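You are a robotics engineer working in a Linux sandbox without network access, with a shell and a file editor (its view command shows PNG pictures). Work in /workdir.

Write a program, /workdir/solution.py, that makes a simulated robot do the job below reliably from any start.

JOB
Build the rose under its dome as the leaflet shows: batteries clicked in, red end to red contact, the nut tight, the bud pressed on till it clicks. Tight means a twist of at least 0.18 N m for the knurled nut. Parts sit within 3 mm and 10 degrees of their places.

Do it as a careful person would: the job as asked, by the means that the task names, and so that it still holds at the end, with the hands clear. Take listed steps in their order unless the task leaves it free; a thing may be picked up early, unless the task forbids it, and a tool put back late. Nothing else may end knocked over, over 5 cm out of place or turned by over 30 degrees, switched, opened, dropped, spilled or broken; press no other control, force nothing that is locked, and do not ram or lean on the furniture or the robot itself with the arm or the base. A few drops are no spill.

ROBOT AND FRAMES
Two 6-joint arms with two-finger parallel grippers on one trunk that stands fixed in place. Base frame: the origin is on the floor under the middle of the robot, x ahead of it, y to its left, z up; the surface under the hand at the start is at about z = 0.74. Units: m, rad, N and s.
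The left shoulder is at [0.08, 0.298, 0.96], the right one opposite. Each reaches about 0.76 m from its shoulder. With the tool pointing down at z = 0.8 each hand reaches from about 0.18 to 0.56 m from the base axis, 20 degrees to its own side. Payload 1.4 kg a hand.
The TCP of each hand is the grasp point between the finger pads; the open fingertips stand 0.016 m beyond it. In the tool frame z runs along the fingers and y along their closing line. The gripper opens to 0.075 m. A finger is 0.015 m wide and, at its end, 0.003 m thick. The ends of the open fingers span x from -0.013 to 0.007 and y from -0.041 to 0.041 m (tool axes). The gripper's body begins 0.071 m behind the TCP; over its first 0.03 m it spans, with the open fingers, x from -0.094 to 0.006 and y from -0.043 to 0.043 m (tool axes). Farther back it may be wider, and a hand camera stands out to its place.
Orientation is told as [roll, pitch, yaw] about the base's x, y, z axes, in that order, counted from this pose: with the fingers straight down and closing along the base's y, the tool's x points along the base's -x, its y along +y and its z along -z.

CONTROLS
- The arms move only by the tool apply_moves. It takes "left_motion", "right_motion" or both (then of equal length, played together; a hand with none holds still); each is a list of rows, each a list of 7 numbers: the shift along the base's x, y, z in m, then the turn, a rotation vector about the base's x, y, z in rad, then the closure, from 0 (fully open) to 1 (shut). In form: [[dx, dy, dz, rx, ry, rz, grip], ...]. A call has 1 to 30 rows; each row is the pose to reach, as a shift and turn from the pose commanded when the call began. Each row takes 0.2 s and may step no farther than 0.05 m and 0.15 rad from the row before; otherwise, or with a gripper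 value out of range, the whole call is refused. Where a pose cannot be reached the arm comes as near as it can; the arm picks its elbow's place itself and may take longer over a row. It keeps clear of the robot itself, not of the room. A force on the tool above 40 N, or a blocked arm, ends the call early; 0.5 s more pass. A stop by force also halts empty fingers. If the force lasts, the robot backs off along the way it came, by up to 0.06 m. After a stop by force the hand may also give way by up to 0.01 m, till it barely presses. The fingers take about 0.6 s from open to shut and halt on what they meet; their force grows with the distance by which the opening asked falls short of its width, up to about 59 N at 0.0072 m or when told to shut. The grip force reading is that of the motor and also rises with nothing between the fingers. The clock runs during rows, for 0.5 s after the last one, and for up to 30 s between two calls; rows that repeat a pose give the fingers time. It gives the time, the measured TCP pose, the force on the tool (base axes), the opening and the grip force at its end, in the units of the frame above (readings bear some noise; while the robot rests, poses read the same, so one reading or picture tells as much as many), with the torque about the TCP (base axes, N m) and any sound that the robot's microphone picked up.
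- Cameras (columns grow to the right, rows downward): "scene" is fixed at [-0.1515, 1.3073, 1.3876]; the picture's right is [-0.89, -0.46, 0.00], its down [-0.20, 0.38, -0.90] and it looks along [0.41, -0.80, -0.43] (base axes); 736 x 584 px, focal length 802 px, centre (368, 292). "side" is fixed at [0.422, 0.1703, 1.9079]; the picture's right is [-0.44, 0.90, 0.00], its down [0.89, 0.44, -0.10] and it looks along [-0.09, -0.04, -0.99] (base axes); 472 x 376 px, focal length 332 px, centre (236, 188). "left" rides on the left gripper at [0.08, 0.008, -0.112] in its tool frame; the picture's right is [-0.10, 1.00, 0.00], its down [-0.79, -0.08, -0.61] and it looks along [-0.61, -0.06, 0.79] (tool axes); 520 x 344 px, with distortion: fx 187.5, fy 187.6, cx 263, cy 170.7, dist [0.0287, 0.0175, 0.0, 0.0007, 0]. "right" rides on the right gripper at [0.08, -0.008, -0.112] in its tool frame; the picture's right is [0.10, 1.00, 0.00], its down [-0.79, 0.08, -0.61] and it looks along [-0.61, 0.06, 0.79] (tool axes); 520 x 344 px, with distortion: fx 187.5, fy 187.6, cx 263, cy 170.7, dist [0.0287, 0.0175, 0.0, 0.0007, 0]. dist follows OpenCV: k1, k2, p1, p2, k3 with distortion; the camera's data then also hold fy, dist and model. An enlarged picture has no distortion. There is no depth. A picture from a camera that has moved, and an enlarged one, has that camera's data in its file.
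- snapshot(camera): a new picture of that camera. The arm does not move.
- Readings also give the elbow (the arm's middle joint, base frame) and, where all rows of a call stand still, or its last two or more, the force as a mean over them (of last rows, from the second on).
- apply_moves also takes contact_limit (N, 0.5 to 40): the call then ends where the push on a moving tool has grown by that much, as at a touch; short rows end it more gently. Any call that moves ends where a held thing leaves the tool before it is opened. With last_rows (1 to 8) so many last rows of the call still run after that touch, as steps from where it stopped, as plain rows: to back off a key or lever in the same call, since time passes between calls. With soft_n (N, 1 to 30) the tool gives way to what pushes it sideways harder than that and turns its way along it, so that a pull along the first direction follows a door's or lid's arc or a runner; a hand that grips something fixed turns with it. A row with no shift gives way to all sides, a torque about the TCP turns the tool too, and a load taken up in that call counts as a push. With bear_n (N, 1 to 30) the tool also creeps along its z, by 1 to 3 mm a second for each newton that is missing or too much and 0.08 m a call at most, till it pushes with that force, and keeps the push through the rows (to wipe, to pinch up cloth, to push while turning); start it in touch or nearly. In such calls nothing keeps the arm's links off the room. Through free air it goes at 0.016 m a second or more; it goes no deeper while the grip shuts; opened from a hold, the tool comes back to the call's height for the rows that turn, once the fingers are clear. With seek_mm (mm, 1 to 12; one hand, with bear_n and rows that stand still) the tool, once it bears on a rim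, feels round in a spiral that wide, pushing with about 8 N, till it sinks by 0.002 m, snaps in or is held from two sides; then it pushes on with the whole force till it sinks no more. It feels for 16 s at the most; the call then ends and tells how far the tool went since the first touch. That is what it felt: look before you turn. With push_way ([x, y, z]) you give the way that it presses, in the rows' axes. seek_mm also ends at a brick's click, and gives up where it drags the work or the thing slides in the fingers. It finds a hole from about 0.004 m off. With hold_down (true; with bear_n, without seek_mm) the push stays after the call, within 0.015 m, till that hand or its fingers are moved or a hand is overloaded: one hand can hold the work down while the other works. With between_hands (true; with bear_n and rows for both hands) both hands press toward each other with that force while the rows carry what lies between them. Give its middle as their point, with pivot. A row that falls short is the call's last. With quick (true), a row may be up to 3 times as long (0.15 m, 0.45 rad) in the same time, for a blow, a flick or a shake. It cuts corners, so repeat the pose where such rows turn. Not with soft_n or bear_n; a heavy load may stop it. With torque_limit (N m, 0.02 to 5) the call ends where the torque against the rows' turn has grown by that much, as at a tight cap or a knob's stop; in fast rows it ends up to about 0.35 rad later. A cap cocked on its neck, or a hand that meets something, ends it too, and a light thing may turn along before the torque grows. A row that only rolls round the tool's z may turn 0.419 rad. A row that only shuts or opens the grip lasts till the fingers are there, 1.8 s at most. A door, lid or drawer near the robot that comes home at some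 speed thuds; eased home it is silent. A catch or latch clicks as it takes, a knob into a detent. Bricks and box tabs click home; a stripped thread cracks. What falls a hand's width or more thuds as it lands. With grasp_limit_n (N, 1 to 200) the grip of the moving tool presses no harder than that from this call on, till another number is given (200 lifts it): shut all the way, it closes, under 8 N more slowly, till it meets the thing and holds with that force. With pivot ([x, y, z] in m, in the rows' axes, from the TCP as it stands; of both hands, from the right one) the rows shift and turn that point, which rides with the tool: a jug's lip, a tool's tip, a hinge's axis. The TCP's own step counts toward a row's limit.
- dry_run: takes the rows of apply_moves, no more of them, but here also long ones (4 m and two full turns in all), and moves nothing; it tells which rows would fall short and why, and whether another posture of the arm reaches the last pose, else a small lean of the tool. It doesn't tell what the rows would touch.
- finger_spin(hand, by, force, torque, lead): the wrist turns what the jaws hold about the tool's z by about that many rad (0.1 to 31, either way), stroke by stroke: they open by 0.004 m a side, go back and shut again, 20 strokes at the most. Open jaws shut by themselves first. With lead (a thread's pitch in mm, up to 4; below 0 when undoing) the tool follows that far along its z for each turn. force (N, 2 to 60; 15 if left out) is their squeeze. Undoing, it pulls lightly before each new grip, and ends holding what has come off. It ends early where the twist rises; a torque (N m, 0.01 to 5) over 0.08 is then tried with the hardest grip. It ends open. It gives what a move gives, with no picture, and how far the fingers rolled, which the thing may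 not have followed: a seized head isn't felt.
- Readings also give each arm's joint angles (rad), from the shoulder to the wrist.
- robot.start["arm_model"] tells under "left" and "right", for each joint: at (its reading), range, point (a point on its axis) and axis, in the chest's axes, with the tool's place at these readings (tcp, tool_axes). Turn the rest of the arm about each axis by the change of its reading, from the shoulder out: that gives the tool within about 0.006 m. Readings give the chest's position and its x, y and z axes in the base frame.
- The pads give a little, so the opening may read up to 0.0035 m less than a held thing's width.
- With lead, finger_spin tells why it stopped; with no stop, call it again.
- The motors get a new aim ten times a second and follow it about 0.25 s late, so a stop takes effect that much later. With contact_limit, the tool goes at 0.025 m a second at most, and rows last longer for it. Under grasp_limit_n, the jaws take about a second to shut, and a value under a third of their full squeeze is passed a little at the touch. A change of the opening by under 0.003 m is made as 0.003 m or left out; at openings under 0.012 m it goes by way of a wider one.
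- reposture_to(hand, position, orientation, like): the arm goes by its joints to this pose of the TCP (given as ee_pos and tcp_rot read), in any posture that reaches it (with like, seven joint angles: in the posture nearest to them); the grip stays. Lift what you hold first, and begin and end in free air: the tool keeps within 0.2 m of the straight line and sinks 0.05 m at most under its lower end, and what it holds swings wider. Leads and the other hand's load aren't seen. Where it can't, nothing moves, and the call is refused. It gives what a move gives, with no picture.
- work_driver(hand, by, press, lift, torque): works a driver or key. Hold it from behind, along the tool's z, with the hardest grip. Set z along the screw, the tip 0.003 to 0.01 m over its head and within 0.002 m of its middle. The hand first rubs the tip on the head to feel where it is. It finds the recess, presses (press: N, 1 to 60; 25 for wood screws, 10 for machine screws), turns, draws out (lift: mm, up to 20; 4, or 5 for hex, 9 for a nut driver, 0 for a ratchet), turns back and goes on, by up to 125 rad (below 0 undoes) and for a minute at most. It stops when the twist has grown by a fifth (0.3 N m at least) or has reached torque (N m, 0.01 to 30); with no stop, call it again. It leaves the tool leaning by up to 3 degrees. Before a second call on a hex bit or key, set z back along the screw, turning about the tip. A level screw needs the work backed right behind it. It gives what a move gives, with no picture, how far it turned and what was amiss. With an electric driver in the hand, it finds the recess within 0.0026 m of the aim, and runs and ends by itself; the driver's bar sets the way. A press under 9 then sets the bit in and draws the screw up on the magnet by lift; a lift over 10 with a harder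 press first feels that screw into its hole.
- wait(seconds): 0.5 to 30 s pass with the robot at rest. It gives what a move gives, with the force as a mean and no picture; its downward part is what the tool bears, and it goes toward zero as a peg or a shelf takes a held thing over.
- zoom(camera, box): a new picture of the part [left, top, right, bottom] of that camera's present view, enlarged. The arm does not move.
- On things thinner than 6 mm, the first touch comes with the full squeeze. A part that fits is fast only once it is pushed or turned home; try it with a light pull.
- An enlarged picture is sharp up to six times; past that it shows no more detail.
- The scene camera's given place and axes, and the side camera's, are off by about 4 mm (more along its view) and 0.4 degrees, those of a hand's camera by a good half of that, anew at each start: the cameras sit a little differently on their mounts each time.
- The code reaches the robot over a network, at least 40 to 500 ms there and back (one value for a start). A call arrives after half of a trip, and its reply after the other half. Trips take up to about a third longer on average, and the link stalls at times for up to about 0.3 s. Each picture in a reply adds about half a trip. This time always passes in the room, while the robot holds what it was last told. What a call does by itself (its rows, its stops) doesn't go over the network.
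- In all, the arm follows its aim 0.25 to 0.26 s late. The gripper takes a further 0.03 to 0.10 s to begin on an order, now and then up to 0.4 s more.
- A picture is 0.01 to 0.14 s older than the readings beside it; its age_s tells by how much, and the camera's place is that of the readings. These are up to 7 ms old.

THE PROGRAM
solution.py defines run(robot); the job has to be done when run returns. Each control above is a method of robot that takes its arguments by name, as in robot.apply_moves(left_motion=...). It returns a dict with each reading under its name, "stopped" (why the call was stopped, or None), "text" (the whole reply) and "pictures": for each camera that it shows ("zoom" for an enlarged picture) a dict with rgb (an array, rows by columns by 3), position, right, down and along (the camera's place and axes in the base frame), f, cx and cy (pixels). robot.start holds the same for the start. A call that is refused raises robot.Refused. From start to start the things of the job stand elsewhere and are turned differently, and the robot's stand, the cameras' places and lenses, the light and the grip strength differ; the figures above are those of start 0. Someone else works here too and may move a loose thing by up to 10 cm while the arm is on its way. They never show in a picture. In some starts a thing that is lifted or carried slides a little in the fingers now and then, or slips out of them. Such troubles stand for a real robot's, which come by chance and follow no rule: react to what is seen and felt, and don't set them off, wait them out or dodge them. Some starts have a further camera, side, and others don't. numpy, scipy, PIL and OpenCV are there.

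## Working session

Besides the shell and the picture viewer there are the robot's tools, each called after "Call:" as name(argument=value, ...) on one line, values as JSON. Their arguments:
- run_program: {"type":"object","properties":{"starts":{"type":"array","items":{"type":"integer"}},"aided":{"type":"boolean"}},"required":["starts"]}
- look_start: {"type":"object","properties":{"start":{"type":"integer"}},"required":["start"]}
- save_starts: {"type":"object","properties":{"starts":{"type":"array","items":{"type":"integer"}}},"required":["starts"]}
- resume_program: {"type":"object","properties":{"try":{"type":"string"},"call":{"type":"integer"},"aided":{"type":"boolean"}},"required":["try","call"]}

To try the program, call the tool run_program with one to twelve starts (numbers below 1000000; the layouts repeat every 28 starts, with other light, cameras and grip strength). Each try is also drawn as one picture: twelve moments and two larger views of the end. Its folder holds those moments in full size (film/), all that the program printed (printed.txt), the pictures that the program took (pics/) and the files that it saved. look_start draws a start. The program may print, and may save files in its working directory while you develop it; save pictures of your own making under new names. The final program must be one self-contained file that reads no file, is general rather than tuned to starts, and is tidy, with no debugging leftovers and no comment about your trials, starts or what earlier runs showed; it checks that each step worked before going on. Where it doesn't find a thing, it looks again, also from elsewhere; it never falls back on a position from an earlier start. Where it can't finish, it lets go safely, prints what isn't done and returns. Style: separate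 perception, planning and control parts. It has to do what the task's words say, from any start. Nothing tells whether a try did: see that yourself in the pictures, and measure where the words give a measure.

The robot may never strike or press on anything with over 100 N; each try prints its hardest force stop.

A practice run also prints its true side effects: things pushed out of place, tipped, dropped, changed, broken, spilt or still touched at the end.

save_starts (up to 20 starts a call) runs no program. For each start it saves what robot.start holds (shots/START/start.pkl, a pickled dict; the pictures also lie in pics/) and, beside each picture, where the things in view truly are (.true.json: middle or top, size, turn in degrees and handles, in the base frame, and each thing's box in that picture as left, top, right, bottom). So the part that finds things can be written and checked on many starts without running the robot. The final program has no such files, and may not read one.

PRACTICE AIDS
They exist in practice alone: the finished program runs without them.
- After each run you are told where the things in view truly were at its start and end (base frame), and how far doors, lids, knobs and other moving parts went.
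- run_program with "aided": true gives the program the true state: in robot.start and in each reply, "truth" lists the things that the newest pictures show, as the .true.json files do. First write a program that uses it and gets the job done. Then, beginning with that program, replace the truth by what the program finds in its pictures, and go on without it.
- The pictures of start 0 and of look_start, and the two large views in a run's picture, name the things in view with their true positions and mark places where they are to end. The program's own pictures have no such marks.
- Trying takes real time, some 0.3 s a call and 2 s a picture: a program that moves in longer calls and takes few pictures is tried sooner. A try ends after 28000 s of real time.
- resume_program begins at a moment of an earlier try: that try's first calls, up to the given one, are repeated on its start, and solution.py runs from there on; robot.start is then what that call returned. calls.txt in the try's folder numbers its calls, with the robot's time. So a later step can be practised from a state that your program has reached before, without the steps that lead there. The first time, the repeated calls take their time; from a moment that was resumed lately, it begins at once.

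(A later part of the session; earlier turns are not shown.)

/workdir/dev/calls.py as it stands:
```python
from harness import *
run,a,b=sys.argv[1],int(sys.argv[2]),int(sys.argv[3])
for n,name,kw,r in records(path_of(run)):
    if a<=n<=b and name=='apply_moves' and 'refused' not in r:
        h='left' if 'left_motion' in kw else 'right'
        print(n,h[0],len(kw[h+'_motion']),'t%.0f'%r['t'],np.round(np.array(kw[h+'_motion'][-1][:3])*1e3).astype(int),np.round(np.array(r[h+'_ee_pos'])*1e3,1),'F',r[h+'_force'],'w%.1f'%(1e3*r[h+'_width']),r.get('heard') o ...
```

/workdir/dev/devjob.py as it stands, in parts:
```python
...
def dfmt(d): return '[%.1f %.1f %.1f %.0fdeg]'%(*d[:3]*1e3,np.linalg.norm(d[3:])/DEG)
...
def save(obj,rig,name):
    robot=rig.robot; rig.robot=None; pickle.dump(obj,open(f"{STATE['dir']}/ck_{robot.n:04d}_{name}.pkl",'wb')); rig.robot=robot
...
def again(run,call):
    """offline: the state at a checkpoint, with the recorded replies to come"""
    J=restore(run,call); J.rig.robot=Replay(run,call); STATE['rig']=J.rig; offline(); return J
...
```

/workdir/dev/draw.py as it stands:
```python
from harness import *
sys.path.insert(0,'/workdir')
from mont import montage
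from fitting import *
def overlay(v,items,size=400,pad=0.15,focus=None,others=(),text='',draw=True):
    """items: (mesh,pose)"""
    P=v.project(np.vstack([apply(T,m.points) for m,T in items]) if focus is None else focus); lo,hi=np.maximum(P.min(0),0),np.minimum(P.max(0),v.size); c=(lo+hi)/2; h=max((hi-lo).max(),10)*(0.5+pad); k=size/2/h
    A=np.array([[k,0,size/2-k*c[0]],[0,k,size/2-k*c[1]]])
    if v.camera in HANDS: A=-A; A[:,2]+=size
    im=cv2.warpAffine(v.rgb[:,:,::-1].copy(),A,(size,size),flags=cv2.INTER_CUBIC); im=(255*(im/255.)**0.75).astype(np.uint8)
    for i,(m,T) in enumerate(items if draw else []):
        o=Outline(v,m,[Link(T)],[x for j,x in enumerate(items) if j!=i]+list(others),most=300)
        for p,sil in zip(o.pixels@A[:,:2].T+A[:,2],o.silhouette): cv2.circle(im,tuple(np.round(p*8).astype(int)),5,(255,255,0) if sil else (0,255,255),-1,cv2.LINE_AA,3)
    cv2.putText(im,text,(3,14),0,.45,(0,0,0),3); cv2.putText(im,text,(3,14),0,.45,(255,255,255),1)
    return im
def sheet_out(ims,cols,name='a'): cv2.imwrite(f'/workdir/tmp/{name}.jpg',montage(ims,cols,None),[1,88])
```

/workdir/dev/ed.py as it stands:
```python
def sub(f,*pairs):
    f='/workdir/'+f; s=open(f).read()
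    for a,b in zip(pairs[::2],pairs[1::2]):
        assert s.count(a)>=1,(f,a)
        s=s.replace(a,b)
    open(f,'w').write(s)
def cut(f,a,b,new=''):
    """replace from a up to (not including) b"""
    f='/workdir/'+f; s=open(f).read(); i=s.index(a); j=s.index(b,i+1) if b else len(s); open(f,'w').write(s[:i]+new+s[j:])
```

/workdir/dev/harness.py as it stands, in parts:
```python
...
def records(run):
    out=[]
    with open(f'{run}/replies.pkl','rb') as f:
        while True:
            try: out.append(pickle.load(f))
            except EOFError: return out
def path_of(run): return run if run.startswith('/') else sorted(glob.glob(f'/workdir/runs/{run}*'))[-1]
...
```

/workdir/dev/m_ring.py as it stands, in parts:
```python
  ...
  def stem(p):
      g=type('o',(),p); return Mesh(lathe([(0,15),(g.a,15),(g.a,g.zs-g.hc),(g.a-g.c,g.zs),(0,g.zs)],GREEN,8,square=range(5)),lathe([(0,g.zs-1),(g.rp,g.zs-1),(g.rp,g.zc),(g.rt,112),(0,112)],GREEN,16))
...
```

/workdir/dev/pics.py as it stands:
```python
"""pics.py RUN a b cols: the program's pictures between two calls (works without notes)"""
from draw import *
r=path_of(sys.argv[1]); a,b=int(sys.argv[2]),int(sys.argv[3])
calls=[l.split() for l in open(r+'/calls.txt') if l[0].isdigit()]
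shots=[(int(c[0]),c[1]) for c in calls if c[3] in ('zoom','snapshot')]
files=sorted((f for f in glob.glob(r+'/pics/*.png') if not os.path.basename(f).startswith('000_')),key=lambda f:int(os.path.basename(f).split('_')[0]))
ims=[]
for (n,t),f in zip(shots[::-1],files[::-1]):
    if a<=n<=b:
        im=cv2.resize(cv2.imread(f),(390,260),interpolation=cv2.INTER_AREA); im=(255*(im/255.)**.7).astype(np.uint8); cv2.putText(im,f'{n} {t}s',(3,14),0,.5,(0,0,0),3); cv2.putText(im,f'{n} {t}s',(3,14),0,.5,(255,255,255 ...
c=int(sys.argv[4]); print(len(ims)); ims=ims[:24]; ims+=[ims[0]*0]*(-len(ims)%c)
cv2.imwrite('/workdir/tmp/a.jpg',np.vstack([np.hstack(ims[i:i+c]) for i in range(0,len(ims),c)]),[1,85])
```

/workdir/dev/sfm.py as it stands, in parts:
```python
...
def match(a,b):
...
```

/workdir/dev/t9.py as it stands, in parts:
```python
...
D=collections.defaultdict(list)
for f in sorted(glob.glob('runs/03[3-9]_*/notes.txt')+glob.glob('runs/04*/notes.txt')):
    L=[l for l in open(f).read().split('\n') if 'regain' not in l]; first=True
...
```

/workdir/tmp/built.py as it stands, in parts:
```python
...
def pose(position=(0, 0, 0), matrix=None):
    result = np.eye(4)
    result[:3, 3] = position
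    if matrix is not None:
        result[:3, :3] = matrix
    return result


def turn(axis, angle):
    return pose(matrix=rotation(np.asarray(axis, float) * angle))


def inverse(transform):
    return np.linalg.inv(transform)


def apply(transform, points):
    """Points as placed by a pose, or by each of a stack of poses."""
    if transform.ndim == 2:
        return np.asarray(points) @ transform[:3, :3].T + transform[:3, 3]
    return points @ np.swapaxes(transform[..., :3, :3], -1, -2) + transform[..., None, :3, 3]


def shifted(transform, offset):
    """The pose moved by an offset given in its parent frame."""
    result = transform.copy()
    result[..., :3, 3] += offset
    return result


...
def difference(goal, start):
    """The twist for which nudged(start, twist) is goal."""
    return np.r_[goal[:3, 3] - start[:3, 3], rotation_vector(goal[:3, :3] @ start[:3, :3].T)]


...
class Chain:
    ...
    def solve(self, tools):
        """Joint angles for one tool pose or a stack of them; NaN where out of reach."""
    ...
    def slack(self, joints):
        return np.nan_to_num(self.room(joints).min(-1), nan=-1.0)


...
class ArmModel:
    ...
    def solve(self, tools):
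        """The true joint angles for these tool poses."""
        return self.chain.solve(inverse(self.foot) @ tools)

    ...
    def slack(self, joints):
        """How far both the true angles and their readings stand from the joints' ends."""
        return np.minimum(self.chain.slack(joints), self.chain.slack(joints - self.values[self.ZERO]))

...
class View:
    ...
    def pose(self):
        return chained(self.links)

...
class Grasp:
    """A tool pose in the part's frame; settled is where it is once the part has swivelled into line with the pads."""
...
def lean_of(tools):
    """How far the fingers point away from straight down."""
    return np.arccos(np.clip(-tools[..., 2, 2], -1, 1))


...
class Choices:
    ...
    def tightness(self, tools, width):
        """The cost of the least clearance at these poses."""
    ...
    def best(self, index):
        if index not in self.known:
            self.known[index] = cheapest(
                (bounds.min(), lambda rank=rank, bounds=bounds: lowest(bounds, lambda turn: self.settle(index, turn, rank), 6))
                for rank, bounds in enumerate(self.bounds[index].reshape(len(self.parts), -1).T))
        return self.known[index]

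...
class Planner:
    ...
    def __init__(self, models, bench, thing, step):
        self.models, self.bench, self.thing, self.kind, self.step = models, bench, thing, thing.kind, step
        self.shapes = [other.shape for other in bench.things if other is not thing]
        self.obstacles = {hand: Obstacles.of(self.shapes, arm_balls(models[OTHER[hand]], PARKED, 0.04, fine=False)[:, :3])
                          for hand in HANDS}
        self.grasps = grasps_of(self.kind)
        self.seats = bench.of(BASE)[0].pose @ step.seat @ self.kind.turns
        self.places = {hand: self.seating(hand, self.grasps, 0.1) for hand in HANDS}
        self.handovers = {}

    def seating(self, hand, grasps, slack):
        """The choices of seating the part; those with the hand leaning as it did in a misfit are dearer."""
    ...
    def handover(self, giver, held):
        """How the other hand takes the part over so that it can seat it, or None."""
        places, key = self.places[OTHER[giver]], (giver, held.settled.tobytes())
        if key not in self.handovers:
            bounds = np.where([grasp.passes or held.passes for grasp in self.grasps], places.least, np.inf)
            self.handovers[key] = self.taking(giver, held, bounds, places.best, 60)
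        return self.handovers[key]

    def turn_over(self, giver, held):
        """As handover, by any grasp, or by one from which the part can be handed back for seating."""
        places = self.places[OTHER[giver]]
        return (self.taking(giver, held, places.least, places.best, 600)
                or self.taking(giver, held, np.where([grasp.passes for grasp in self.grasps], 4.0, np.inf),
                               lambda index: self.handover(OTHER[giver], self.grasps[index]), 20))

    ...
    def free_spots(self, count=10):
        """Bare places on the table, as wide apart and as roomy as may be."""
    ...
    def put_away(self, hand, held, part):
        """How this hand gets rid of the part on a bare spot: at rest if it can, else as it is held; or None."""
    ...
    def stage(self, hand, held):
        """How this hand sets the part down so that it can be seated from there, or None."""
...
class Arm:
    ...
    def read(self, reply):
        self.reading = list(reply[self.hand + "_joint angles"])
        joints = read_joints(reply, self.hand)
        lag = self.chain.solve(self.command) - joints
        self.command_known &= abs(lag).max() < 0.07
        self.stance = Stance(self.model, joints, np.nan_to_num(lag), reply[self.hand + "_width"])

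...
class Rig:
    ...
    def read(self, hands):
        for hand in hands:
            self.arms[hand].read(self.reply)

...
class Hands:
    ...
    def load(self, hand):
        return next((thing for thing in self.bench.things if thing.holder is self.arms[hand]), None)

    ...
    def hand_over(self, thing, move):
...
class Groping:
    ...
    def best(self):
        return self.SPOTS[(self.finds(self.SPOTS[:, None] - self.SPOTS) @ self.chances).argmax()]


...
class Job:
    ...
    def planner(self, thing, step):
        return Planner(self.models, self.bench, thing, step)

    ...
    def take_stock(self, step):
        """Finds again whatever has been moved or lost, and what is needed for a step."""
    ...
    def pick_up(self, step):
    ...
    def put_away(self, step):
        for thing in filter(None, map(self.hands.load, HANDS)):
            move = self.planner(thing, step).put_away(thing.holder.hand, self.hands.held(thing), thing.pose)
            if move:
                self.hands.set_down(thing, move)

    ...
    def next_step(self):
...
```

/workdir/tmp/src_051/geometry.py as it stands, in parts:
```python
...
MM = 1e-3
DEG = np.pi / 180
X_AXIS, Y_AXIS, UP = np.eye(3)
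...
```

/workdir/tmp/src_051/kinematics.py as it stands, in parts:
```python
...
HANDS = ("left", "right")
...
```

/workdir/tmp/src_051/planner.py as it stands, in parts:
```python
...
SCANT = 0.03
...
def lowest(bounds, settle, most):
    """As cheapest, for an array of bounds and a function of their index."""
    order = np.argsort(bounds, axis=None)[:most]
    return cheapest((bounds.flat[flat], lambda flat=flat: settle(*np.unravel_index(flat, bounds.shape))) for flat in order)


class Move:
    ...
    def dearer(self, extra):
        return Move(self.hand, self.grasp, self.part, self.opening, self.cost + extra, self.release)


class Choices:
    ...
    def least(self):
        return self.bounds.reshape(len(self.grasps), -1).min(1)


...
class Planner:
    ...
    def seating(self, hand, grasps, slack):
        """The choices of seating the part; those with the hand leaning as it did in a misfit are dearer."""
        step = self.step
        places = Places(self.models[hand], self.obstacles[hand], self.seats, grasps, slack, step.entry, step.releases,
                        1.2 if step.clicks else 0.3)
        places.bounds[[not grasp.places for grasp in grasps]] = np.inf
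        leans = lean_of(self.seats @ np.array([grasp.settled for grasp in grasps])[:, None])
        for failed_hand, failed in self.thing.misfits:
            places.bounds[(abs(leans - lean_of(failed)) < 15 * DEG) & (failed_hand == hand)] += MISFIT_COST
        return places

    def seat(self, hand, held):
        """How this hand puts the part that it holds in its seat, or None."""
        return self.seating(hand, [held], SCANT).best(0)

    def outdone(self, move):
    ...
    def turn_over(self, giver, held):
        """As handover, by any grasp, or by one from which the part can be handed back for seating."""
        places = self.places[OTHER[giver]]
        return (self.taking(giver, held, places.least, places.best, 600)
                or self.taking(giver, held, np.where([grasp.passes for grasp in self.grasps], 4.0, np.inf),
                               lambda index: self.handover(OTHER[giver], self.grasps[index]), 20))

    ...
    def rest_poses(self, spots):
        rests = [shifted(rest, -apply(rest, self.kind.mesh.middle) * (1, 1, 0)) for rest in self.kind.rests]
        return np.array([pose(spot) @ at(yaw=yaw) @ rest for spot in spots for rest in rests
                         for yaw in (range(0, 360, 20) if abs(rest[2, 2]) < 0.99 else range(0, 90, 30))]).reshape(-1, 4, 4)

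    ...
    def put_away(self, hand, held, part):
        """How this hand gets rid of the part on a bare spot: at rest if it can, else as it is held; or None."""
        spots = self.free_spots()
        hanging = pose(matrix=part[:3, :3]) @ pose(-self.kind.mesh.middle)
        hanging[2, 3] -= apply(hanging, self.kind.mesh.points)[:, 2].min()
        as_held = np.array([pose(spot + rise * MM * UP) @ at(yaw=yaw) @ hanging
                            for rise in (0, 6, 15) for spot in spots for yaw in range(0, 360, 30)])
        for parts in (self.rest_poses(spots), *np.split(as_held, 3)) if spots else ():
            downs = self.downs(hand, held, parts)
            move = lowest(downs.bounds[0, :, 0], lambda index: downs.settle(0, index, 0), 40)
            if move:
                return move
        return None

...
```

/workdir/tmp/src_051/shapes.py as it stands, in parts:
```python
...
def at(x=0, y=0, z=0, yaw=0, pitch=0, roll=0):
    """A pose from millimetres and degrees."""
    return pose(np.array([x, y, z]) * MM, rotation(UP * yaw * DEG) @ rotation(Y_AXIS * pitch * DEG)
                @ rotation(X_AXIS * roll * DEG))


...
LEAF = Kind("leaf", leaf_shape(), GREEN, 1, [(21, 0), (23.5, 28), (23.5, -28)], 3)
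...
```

View /workdir/tmp/a.jpg

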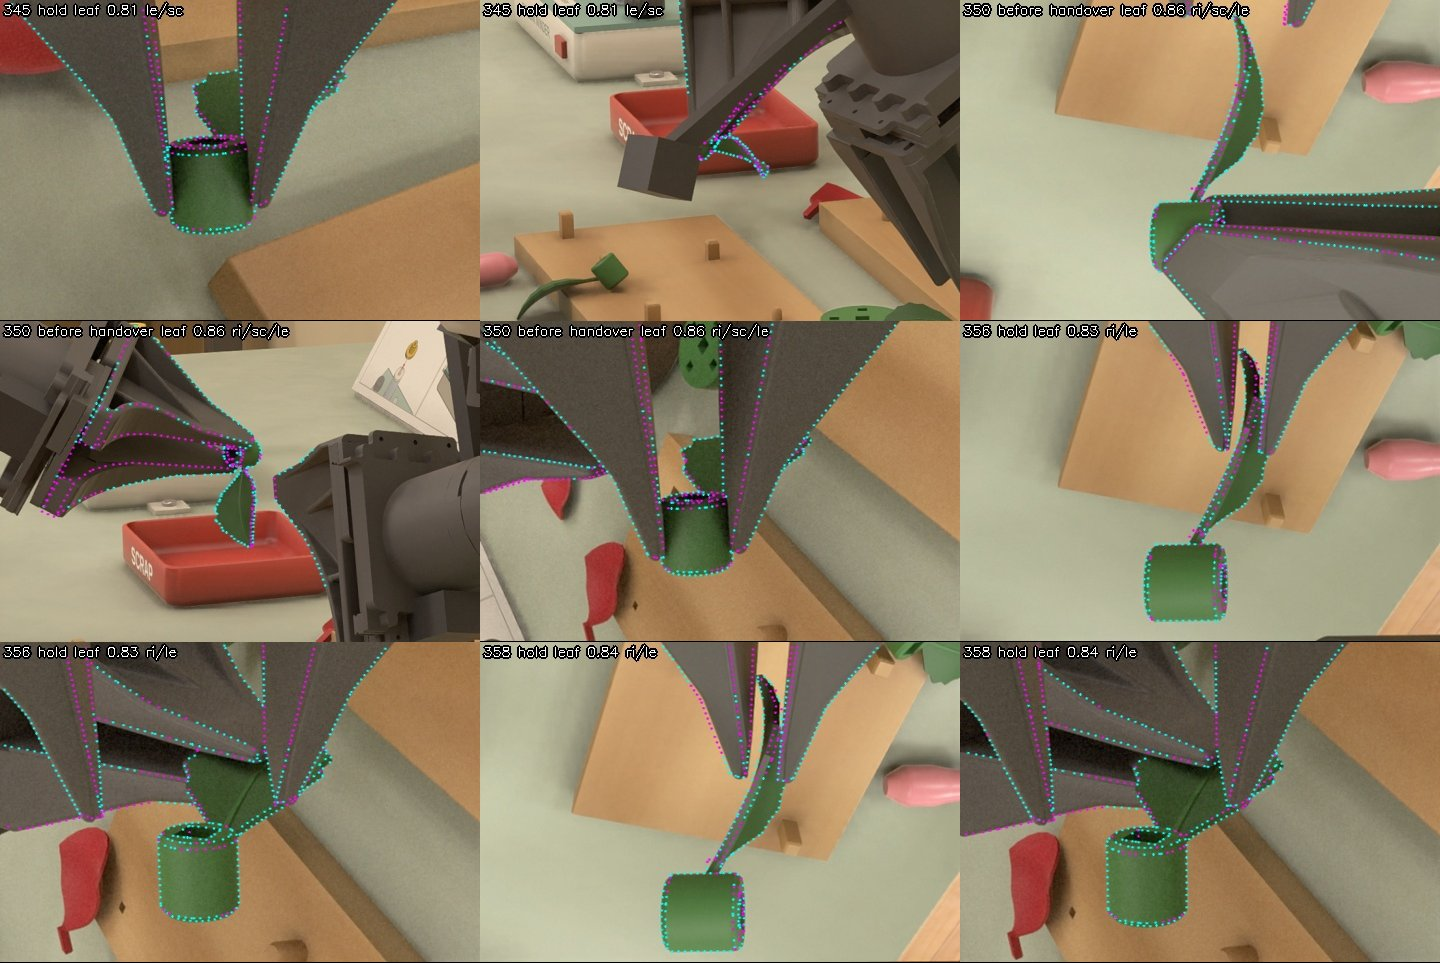

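```bash
cd /workdir/dev && export OMP_NUM_THREADS=1 && cat > t20.py <<'EOF'
from devjob import *
import time
J=again('052_start178',336)
step=J.next_step(); J.take_stock(step)
J.pick_up(step)
thing=next(filter(None,map(J.hands.load,HANDS)))
pl,hand,held=J.planner(thing,step),thing.holder.hand,J.hands.held(thing)
mv=pl.handover(hand,held); print('handover',mv.cost,mv.grasp.width,mv.grasp.cost)
idx=pl.grasps.index(mv.grasp); nom=pl.places[mv.hand].best(idx); print('nominal',nom.cost,nom.release,lean_of(nom.tool)/DEG, nom.opening)
J.hands.hand_over(thing,mv)
save(J,J.rig,'held')
pl,hand,held=J.planner(thing,step),thing.holder.hand,J.hands.held(thing)
print('held vs nominal',dfmt(difference(held.settled,mv.grasp.settled)),held.width)
P=pl.seating(hand,[held],SCANT); print(P.bounds)
P2=pl.seating(hand,[mv.grasp],SCANT); print(P2.bounds)
m=J.models[hand]
for g in (held,mv.grasp):
    t=P.parts[0]@g.settled
    for h in (0,.02,.05,step.entry):
        q=m.solve(shifted(t,h*UP)); print(h,q,m.slack(q), P.tightness([shifted(t,h*UP)],g.width+3*MM))
for name,f in (('handover',lambda:pl.handover(hand,held)),('stage',lambda:pl.stage(hand,held)),('turn',lambda:pl.turn_over(hand,held)),('put',lambda:pl.put_away(hand,held,thing.pose))):
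    t=time.time(); r=f(); print(name,r and r.cost,time.time()-t)
print(pl.free_spots())
EOF
timeout 300 python3 t20.py
```

```text
handover 3.289616781048171 0.0034597385451509174 0.7959738545150917
nominal 1.8509721202971283 0.054 82.45829295428304 0.010459738545150917
held vs nominal [-1.5 1.3 -0.9 2deg] 0.0067
[[[inf inf inf inf]]]
[[[   inf    inf 1.7843 1.851 ]]]
0 [ 0.744   0.9837  2.4637 -1.7104  2.498  -1.3676] -0.18087254408151643 inf
0.02 [ 0.7436  0.887   2.4997 -1.6498  2.4976 -1.3677] -0.12024062536198699 0.0
0.05 [ 0.743   0.7375  2.5405 -1.5412  2.497  -1.3679] -0.011640886987928534 0.0
0.094 [ 0.7421  0.5155  2.5691 -1.348   2.4961 -1.3681] 0.1815479665718467 0.0
0 [ 0.7409  0.9228  2.4769 -1.5965  2.4835 -1.3161] -0.06696490550955025 0.0
0.02 [ 0.7405  0.8253  2.5082 -1.5305  2.4831 -1.3162] -0.000950232023818609 0.0
0.05 [ 0.7399  0.6758  2.5417 -1.4147  2.4825 -1.3164] 0.11483845275904825 0.0
0.094 [ 0.739   0.4583  2.5589 -1.2146  2.4816 -1.3168] 0.31497126715261103 0.0
handover None 0.11017060279846191
stage None 2.754991054534912
turn None 0.15147852897644043
put None 0.04224348068237305
[array([0.36 , 0.265, 0.74 ]), array([ 0.315, -0.155,  0.74 ]), array([0.315, 0.31 , 0.74 ]), array([ 0.555, -0.305,  0.74 ]), array([ 0.48, -0.35,  0.74]), array([0.42, 0.25, 0.74]), array([0.3 , 0.25, 0.74]), array([ 0.285, -0.02 ,  0.74 ]), array([0.585, 0.31 , 0.74 ]), array([ 0.285, -0.08 ,  0.74 ])]
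```

```bash
cd /workdir && grep -B9 -A9 "TROUBLE stopped" runs/052_start177/notes.txt | cut -c1-150; grep -B5 -A3 "TROUBLE right" runs/052_start180/notes.txt | cut -c1-150; cd dev; python3 calls.py 052_start170 250 256; python3 calls.py 045_start93 708 715; grep -c "seat .* 8[0-9]\.[0-9] " ../runs/04[3-5]*/notes.txt ../runs/052*/notes.txt | tr '\n' ' ' | sed 's/..\/runs\///g; s/\/notes.txt//g'
```

```text
[437] at grasp [ 1. 1.4 -1.6] elbow 2.52
[439] at grasp [-0.4 1. -0.7] elbow 2.52
[440] shut 6.3 57.0
[444] hold leaf 0.83 d[1.2 0.6 1.6 2deg] le/ri
[444] seat 0.7 87.3 0.0
[450] aim leaf 0.81 d[0.6 0.2 -0.9 0deg] stem 0.92 d[-0.1 0.3 0.1 0deg] all 0.87 le/si/ri
[450] hover [ 1.8 0.6 64.1]
[452] lowered [0. 0. 0.] [ 0.1 -0.2 61.1] [-0.1 -1.2 46.5] 60.0
[453] down [ 3.3 -8.1 36. ] 0.0
[455] TROUBLE stopped in row 4 (left hand): the arm was blocked; the commanded pose is now the measured one
[457] regain left [0.2 -0.1 3.9 0deg] True
[459] hold leaf 0.82 d[-0.1 -0.3 0.4 2deg] le/si
[460] regain right [0.0 -0.0 -0.0 0deg] True
[461] seat 0.7 88.7 0.0
[466] aim leaf 0.81 d[0.2 0.1 -0.3 0deg] stem 0.91 d[-0.5 1.2 -0.0 2deg] all 0.87 le/si/ri
[466] hover [ 1.4 2. 63.7]
[469] lowered [0. 0. 0.] [ 0.4 0.7 63.1] [ 0.4 0.6 43. ] 60.0
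[470] down [ 2.2 -5.6 41.8] 0.0
[472] pushed [-0.6 -3.1 33.3]
[351] raw [-0.3 -0.4 -0.7]
[351] CHECK leaf 0.80 d[-0.3 -0.4 -0.7 3deg] stem 0.89 d[-1.0 -0.0 -0.1 1deg] [-0.3 -0.4 -0.7] 3 ri/sc/si
[351] ===== left leaf t=456
[352] PLAN right leaf right 1.7 12.4 w 14.0 None
[355] before pick leaf 0.89 d[0.4 0.2 0.7 1deg] ri/sc
[356] TROUBLE right hand out of reach, approached as far as the arm can: row 5 (row 5: the arm would meet the robot's body; short by 0.005 m and 0.0 r
[357] regain left [0.0 0.0 0.0 0deg] True
[358] regain right [0.4 -0.6 0.3 0deg] True
[359] PLAN right leaf right 2.4 12.8 w 14.0 None
[362] before pick leaf 0.89 d[-0.0 -0.5 0.0 0deg] ri/sc
[363] TROUBLE right hand out of reach, approached as far as the arm can: row 5 (row 5: the arm would meet the robot's body; short by 0.005 m and 0.0 r
[364] regain left [0.0 0.0 0.0 0deg] True
[365] regain right [0.2 -0.1 0.4 0deg] True
[366] PLAN right leaf right 0.4 11.5 w 14.0 makeshift None
250 r 3 t355 [-4  1  0] [ 459.7 -222.5  797.4] F [0.8, 0.0, 17.5] w29.6  
251 r 3 t356 [-4  2  0] [ 458.9 -221.2  797.2] F [1.0, -0.1, 17.2] w29.6  
252 r 3 t358 [37 12 40] [ 460.5 -220.4  799.6] F [-3.9, -0.8, 1.7] w29.6  
253 r 1 t359 [0 0 0] [ 460.6 -220.6  799.3] F [0.3, -0.5, 0.2] w43.3  
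254 r 30 t366 [ 3  0 13] [ 460.1 -221.9  803.7] F [5.9, 0.8, -0.7] w43.3  
255 r 4 t367 [ 1 -5  0] [ 460.2 -223.2  802.9] F [1.2, 1.0, -1.2] w43.3  
710 l 4 t872 [ -1   3 -10] [ 513.5 -302.1  912.8] F [0.1, -1.5, 1.8] w6.1  
711 l 9 t875 [  0  -2 -11] [ 513.1 -302.   897.6] F [-3.7, 2.7, 1.4] w6.1  
712 l 10 t877 [ -6  -3 -48] [ 509.7 -307.7  875. ] F [-7.8, 8.7, 5.9] w6.1  
713 l 4 t879 [ -7  10 -58] [ 509.  -307.5  877.7] F [-0.9, 1.3, 0.2] w6.1  stopped in row 4 (left hand): the arm was blocked; the comma
714 l 7 t881 [ 8  8 68] [ 515.2 -300.4  930. ] F [4.7, -7.9, -2.5] w6.1  
715 l 4 t883 [ 1  2 36] [ 516.1 -298.   963.4] F [2.2, -2.2, -1.1] w6.1  
043_start119:0 043_start298:1 043_start300:0 043_start301:0 043_start302:0 043_start70:1 043_start71:0 043_start72:1 044_start74:0 044_start76:0 044_start79:0 044_start80:0 044_start81:0 044_start82:1 044_start83:1 044_start84:0 045_start86:0 045_start88:0 045_start90:2 045_start93:3 045_start94:1 045_start96:0 045_start97:0 045_start98:1 052_start168:0 052_start169:1 052_start170:0 052_start173:0 052_start176:2 052_start177:2 052_start178:0 052_start180:0 
```

```bash
cd /workdir && cat > dev/t21.py <<'EOF'
import glob,re,collections
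S=collections.defaultdict(lambda:[0,0,0,0])
for f in sorted(glob.glob('/workdir/runs/0[345]*/notes.txt')):
    if int(f.split('/')[3][:3])<36: continue
    L=open(f).read().split('\n')
    for i,l in enumerate(L):
        m=re.match(r'\[\d+\] seat (\S+) (\S+) (\S+)',l)
        if m and i+1<len(L) and ' aim leaf' in ' '.join(L[i+1:i+3]):
            w=[x for x in L[max(0,i-6):i] if ' shut ' in x]
            blade=bool(w) and float(w[-1].split()[2])<9
            j=i+1; pushed=False
            while j<len(L) and 'TROUBLE' not in L[j] and '=====' not in L[j]:
                pushed|=' pushed' in L[j] and ' down' in L[j-1]; j+=1
            k=(blade,round(float(m[3])/15)*15); S[k][0]+=1; S[k][1]+=pushed; S[k][2]+= j<len(L) and 'TROUBLE' in L[j]
            if j<len(L) and 'TROUBLE' in L[j]: print(f.split('/')[3],l,L[j][:70])
for k in sorted(S): print(k,S[k])
EOF
python3 dev/t21.py; sed -n '/\[472\]/,/=====/p' runs/052_start177/notes.txt | cut -c1-150; grep -n "stopped\|force" runs/052_start170/printed.txt; cd dev; python3 - <<'EOF'
from harness import *
for n,name,kw,r in records(path_of('052_start170')):
    if r.get('stopped'): print(n,name,r['stopped'],r['t'])
EOF
```

```text
045_start93 [703] seat 0.7 87.4 0.0 [714] TROUBLE stopped in row 4 (left hand): the arm was blocked; the c
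052_start177 [444] seat 0.7 87.3 0.0 [455] TROUBLE stopped in row 4 (left hand): the arm was blocked; the c
(False, 0) [81, 1, 0, 0]
(False, 15) [10, 0, 0, 0]
(False, 30) [32, 0, 0, 0]
(False, 45) [14, 0, 0, 0]
(True, 0) [21, 0, 2, 0]
(True, 15) [2, 0, 0, 0]
(True, 30) [2, 0, 0, 0]
(True, 45) [2, 0, 0, 0]
[472] pushed [-0.6 -3.1 33.3]
[477] raw [-0.1 -0.1 -0.4]
[477] CHECK leaf 0.82 d[-0.1 -0.1 -0.4 3deg] stem 0.90 d[2.5 -0.9 0.6 3deg] [-0.1 -0.1 -0.4] 3 le/ri/si
[477] ===== right leaf t=695
368 apply_moves stopped in row 1 (right hand): the force on the tool passed its limit at 40 N (the readings are from after the stop); the commanded pose is now the measured one 545.1
```

```bash
cd /workdir && grep "^\[3[5-7][0-9]\]" runs/052_start170/notes.txt | cut -c1-150; cd dev; python3 calls.py 052_start170 362 372;  python3 pics.py 052_start170 360 375 4
```

```text
[351] hold leaf 0.84 d[-0.5 -1.0 -1.1 3deg] ri/sc
[351] seat 0.8 15.8 22.7
[355] aim leaf 0.88 d[0.2 -0.1 -0.4 0deg] stem 0.90 d[0.3 -0.2 -1.4 1deg] all 0.87 ri/sc
[355] hover [ 0.4 0.3 98.5]
[357] lowered [0. 0. 0.] [-1. -0. 90.1] [ 0.2 0.2 75.8] 88.0
[358] down [-0.6 0.3 22.2] 22.7
[362] raw [-0.2 0.6 -1.3]
[362] CHECK leaf 0.84 d[-0.2 0.6 -1.3 3deg] stem 0.90 d[-0.2 -0.7 -0.0 1deg] [-0.2 0.6 -1.3] 3 ri/sc
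[362] ===== front leaf t=533
[363] PLAN left leaf right 0.5 15.0 w 14.0 None
[366] before pick leaf 0.88 d[-0.1 1.3 -0.6 1deg] ri/sc
[367] at grasp [1.1 0.7 0.4] elbow 1.92
[368] shut 12.9 54.5
[371] hold leaf 0.90 d[0.5 1.3 0.6 8deg] ri/sc
[371] seat 0.9 30.1 0.0
[373] regain right [-0.0 0.0 0.0 0deg] True
[376] regain left [-0.5 -1.3 -1.0 0deg] True
[379] aim leaf 0.87 d[-0.2 0.2 0.4 3deg] stem 0.91 d[1.0 -0.0 0.0 1deg] all 0.86 ri/le/sc
[379] hover [-1.6 -0.7 79.9]
364 r 18 t541 [-153  110  -65] [ 298.7 -109.4  809.2] F [0.5, 0.2, 1.5] w27.7  
367 r 6 t544 [  4 -11 -44] [ 304.3 -119.   765.1] F [-0.1, 0.7, 1.6] w27.7  
368 r 1 t545 [0 0 0] [ 303.7 -118.5  766.2] F [0.1, 0.3, 0.2] w12.9  stopped in row 1 (right hand): the force on the tool passed 
369 r 6 t547 [ 3  2 41] [ 303.5 -119.8  801.4] F [0.2, 0.1, -2.8] w12.9  
372 r 26 t554 [ 153 -112  114] [ 458.9 -229.   921.4] F [-2.9, 0.5, -0.3] w12.5  
7
```

View /workdir/tmp/a.jpg

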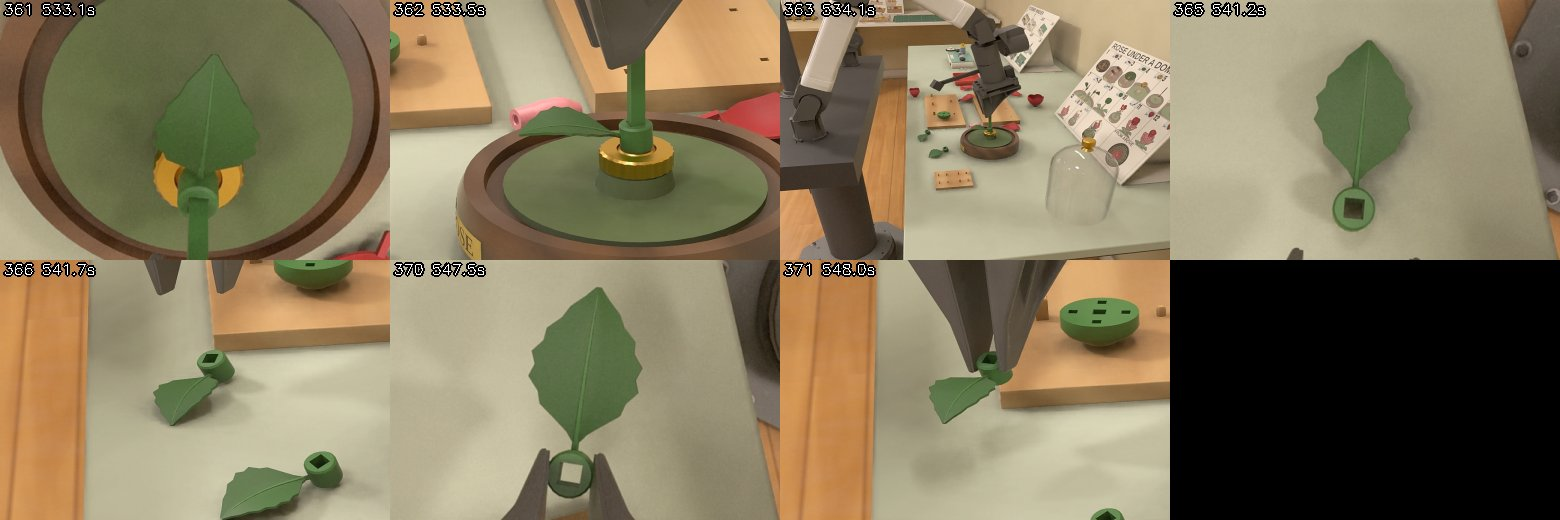

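```bash
cd /workdir && python3 - <<'EOF'
import sys; sys.path.insert(0,'dev')
from ed import *
sub('src/planner.py','''        """The choices of seating the part; those with the hand leaning as it did in a misfit are dearer."""
''','''        """The choices of seating the part; those with the hand leaning as it did in a misfit are dearer.

        So is taking a leaf far down by its blade, as it may bind on the stem.
        """
''','''        leans = lean_of(self.seats @''','''        places.bounds[[grasp.kind is LEAF and grasp.passes for grasp in grasps], :, :2] += 1
        leans = lean_of(self.seats @''',
'''        """How this hand puts the part that it holds in its seat, or None."""
        return self.seating(hand, [held], SCANT).best(0)
''','''        """How this hand puts the part that it holds in its seat, or None; the part leans a little if the arm falls short."""
        places = self.seating(hand, [held], SCANT)
        if places.least[0] == np.inf:
            leant = [Grasp(self.kind, turn(axis, way * 3 * DEG) @ held.settled, held.width, places=held.places)
                     for axis in np.eye(3) for way in (1, -1)]
            places = self.seating(hand, leant, SCANT)
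        return lowest(places.least, places.best, 6)
''',
'''np.where([grasp.passes for grasp in self.grasps], 4.0, np.inf),
                               lambda''','''np.where([grasp.passes or held.passes for grasp in self.grasps], 4.0, np.inf),
                               lambda''',
'''        """How this hand gets rid of the part on a bare spot: at rest if it can, else as it is held; or None."""
        spots = self.free_spots()
        hanging = pose(matrix=part[:3, :3]) @ pose(-self.kind.mesh.middle)
        hanging[2, 3] -= apply(hanging, self.kind.mesh.points)[:, 2].min()
        as_held = np.array([pose(spot + rise * MM * UP) @ at(yaw=yaw) @ hanging
                            for rise in (0, 6, 15) for spot in spots for yaw in range(0, 360, 30)])
        for parts in (self.rest_poses(spots), *np.split(as_held, 3)) if spots else ():
''','''        """How this hand gets rid of the part on a bare spot, or None.

        It lays it at rest if it can, else as it is held now, else as it hangs with the fingers pointing down.
        """
        spots, choices = self.free_spots(), []
        for rise, held_so in itertools.product((0, 6, 15, 30), (part, at(pitch=180) @ inverse(held.settled))):
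            hanging = pose(matrix=held_so[:3, :3]) @ pose(-self.kind.mesh.middle)
            hanging[2, 3] += rise * MM - apply(hanging, self.kind.mesh.points)[:, 2].min()
            choices.append(np.array([pose(spot) @ at(yaw=yaw) @ hanging for spot in spots for yaw in range(0, 360, 30)]))
        for parts in (self.rest_poses(spots), *choices) if spots else ():
''')
EOF
head -12 src/planner.py; cat > dev/t22.py <<'EOF'
from devjob import *
import time
J=pickle.load(open(glob.glob('/workdir/tmp/held.pkl')[0],'rb')); step=J.next_step()
thing=next(filter(None,map(J.hands.load,HANDS)))
pl,hand,held=J.planner(thing,step),thing.holder.hand,J.hands.held(thing)
for name,f in (('seat',lambda:pl.seat(hand,held)),('handover',lambda:pl.handover(hand,held)),('stage',lambda:pl.stage(hand,held)),('turn',lambda:pl.turn_over(hand,held)),('put',lambda:pl.put_away(hand,held,thing.pose))):
    t=time.time(); r=f(); print(name,r and (r.cost,r.release,r.part[:3,3],lean_of(r.tool)/DEG),time.time()-t)
EOF
cp tmp/off/ck_*held.pkl tmp/held.pkl; cd dev; timeout 200 python3 t22.py; grep -B8 -A2 "TROUBLE" ../runs/052_start168/notes.txt | cut -c1-150;  grep -B6 -A2 "TROUBLE some" ../runs/052_start169/notes.txt | cut -c1-150
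```

```text
from functools import lru_cache
import cv2
import numpy as np
from scipy.spatial.transform import Rotation
from geometry import *
from kinematics import *
from shapes import *
from collision import *
from grasps import *
from bench import *

# ----------------------------------------------------------------------------
seat (np.float64(1.678406677721064), np.float64(0.036000000000000004), array([ 0.4452, -0.2071,  0.8093]), np.float64(81.8984007923065)) 0.05585336685180664
handover None 0.1216118335723877
stage None 3.17238450050354
turn (np.float64(3.3128834001129324), 0.0, array([0.36, 0.  , 0.88]), np.float64(39.232707643199554)) 0.1822361946105957
put (np.float64(0.0), np.float64(0.002), array([ 0.293 , -0.1457,  0.7489]), np.float64(0.0)) 0.07209181785583496
[683] stage [303. 68.3 748.6]
[688] PLAN bud right 4.1 25.0 w 15.5 None
[692] before pick bud 0.81 d[0.6 -1.3 -1.2 2deg] ri/sc
[693] at grasp [ 0.1 -0.8 0.8] elbow 1.68
[694] shut 15.4 59.0
[697] hold bud 0.76 d[0.9 -0.3 -0.4 0deg] ri/sc
[702] before handover bud 0.72 d[0.5 0.4 -0.2 2deg] le/ri/sc
[703] at grasp [ 8.8 1. 11.6] elbow 1.58
[705] TROUBLE something is in the way of the left hand
[706] regain left [-0.0 -0.2 1.1 0deg] True
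[709] hold bud 0.71 d[-0.1 -0.2 0.2 1deg] ri/le
[716] before handover bud 0.72 d[0.1 0.2 -0.2 0deg] le/ri/sc
[717] at grasp [ 4.9 -1.2 6.3] elbow 1.57
[719] TROUBLE something is in the way of the left hand
[720] regain left [-0.0 0.2 0.0 0deg] True
[722] hold bud 0.73 d[1.9 -0.2 -3.7 1deg] ri/si
[640] found large ring 0.57 [540.9 243.7 773.3] 55.4
[640] PLAN large ring left 0.8 18.9 w 53.0 None
[643] before pick large ring 0.80 d[-0.2 -1.6 0.7 12deg] le/sc
[644] at grasp [ 0.2 -2.9 3.2] elbow 1.12
[646] at grasp [-0.2 -1.1 2.9] elbow 1.12
[648] at grasp [-0.6 -1.3 3. ] elbow 1.13
[650] TROUBLE something is in the way of the left hand
[651] regain left [0.3 -0.0 -0.3 0deg] True
[652] PLAN large ring left 0.9 33.1 w 53.0 None
```

```bash
cd /workdir/dev; awk '/===== small ring/,/===== bud/' ../runs/052_start168/notes.txt | cut -c1-130; python3 calls.py 052_start168 698 705; python3 pics.py 052_start168 694 736 6
```

```text
[674] ===== small ring t=938
[675] PLAN bud left 4.1 17.7 w 17.0 None
[678] before pick bud 0.85 d[-0.5 0.4 -0.4 0deg] le/sc
[679] at grasp [-1.3 0.2 -1.2] elbow 0.77
[680] shut 15.4 58.6
[683] hold bud 0.64 d[1.6 0.2 -0.8 1deg] le/sc
[683] stage [303. 68.3 748.6]
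[688] PLAN bud right 4.1 25.0 w 15.5 None
[692] before pick bud 0.81 d[0.6 -1.3 -1.2 2deg] ri/sc
[693] at grasp [ 0.1 -0.8 0.8] elbow 1.68
[694] shut 15.4 59.0
[697] hold bud 0.76 d[0.9 -0.3 -0.4 0deg] ri/sc
[702] before handover bud 0.72 d[0.5 0.4 -0.2 2deg] le/ri/sc
[703] at grasp [ 8.8 1. 11.6] elbow 1.58
[705] TROUBLE something is in the way of the left hand
[706] regain left [-0.0 -0.2 1.1 0deg] True
[709] hold bud 0.71 d[-0.1 -0.2 0.2 1deg] ri/le
[716] before handover bud 0.72 d[0.1 0.2 -0.2 0deg] le/ri/sc
[717] at grasp [ 4.9 -1.2 6.3] elbow 1.57
[719] TROUBLE something is in the way of the left hand
[720] regain left [-0.0 0.2 0.0 0deg] True
[722] hold bud 0.73 d[1.9 -0.2 -3.7 1deg] ri/si
[723] stage [ 308.5 -139.7 748.6]
[727] PLAN bud right 1.1 31.0 w 17.0 None
[731] before pick bud 0.81 d[-1.1 2.1 -0.3 3deg] ri/sc
[731] PLAN bud right 3.1 21.5 w 17.0 None
[734] before pick bud 0.81 d[-0.2 0.0 -1.1 0deg] ri/sc
[735] at grasp [-1.2 -0.6 0.7] elbow 2.03
[736] shut 14.8 59.7
[739] hold bud 0.67 d[-0.1 -0.3 -2.7 1deg] ri/sc
[739] seat 1.3 71.8 0.0
[744] aim bud 0.76 d[0.4 -0.0 -0.4 1deg] stem 0.00 d[0.3 -0.4 -0.2 1deg] all 0.73 ri/sc/si
[744] hover [-0.5 0.5 25.7]
[747] lowered [0. 0. 0.] [-0.7 0.3 7.9] [0.8 0.3 1.5] 5.0
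[752] raw [-0.4 0. 1.4]
[752] CHECK bud 0.86 d[-0.4 0.0 -0.1 0deg] stem 0.00 d[-0.1 0.3 0.1 2deg] [-0.4 0. 0. ] 0 ri/sc/si
[752] poke left 1.7 11.0
[757] before press bud 0.82 d[-0.2 0.1 -0.2 1deg] le/sc/si
[760] on top [0.1 0.2 0.6 0deg]
[761] shut 14.6 [0.1 0.1 0.6 0deg]
[763] snap 16 [434.8 105.4 920.3] True 47.4
[768] raw [-0.5 -0.4 -0.1]
[768] CHECK bud 0.81 d[-0.5 -0.4 -0.1 0deg] stem 0.00 d[-0.1 0.1 -0.2 1deg] [-0.5 -0.4 -0.1] 0 le/sc/si
[768] ===== bud t=1090
698 r 11 t989 [ 50 -89  93] [350.7   2.6 901.1] F [0.4, 1.4, -1.0] w15.4  
699 l 16 t993 [ 139 -331 -223] [380.5  50.8 934.5] F [-6.6, 1.3, -1.1] w31.4  
703 l 6 t996 [-16 -27 -36] [374.4  23.1 912.7] F [0.8, 1.8, 6.6] w31.4  
704 l 4 t997 [10 17 16] [373.8  35.7 917.1] F [-1.6, -0.9, -0.7] w31.4  
705 l 5 t999 [ 9 16 27] [381.8  53.1 935.4] F [-0.7, -0.1, -1.9] w31.4  
18
```

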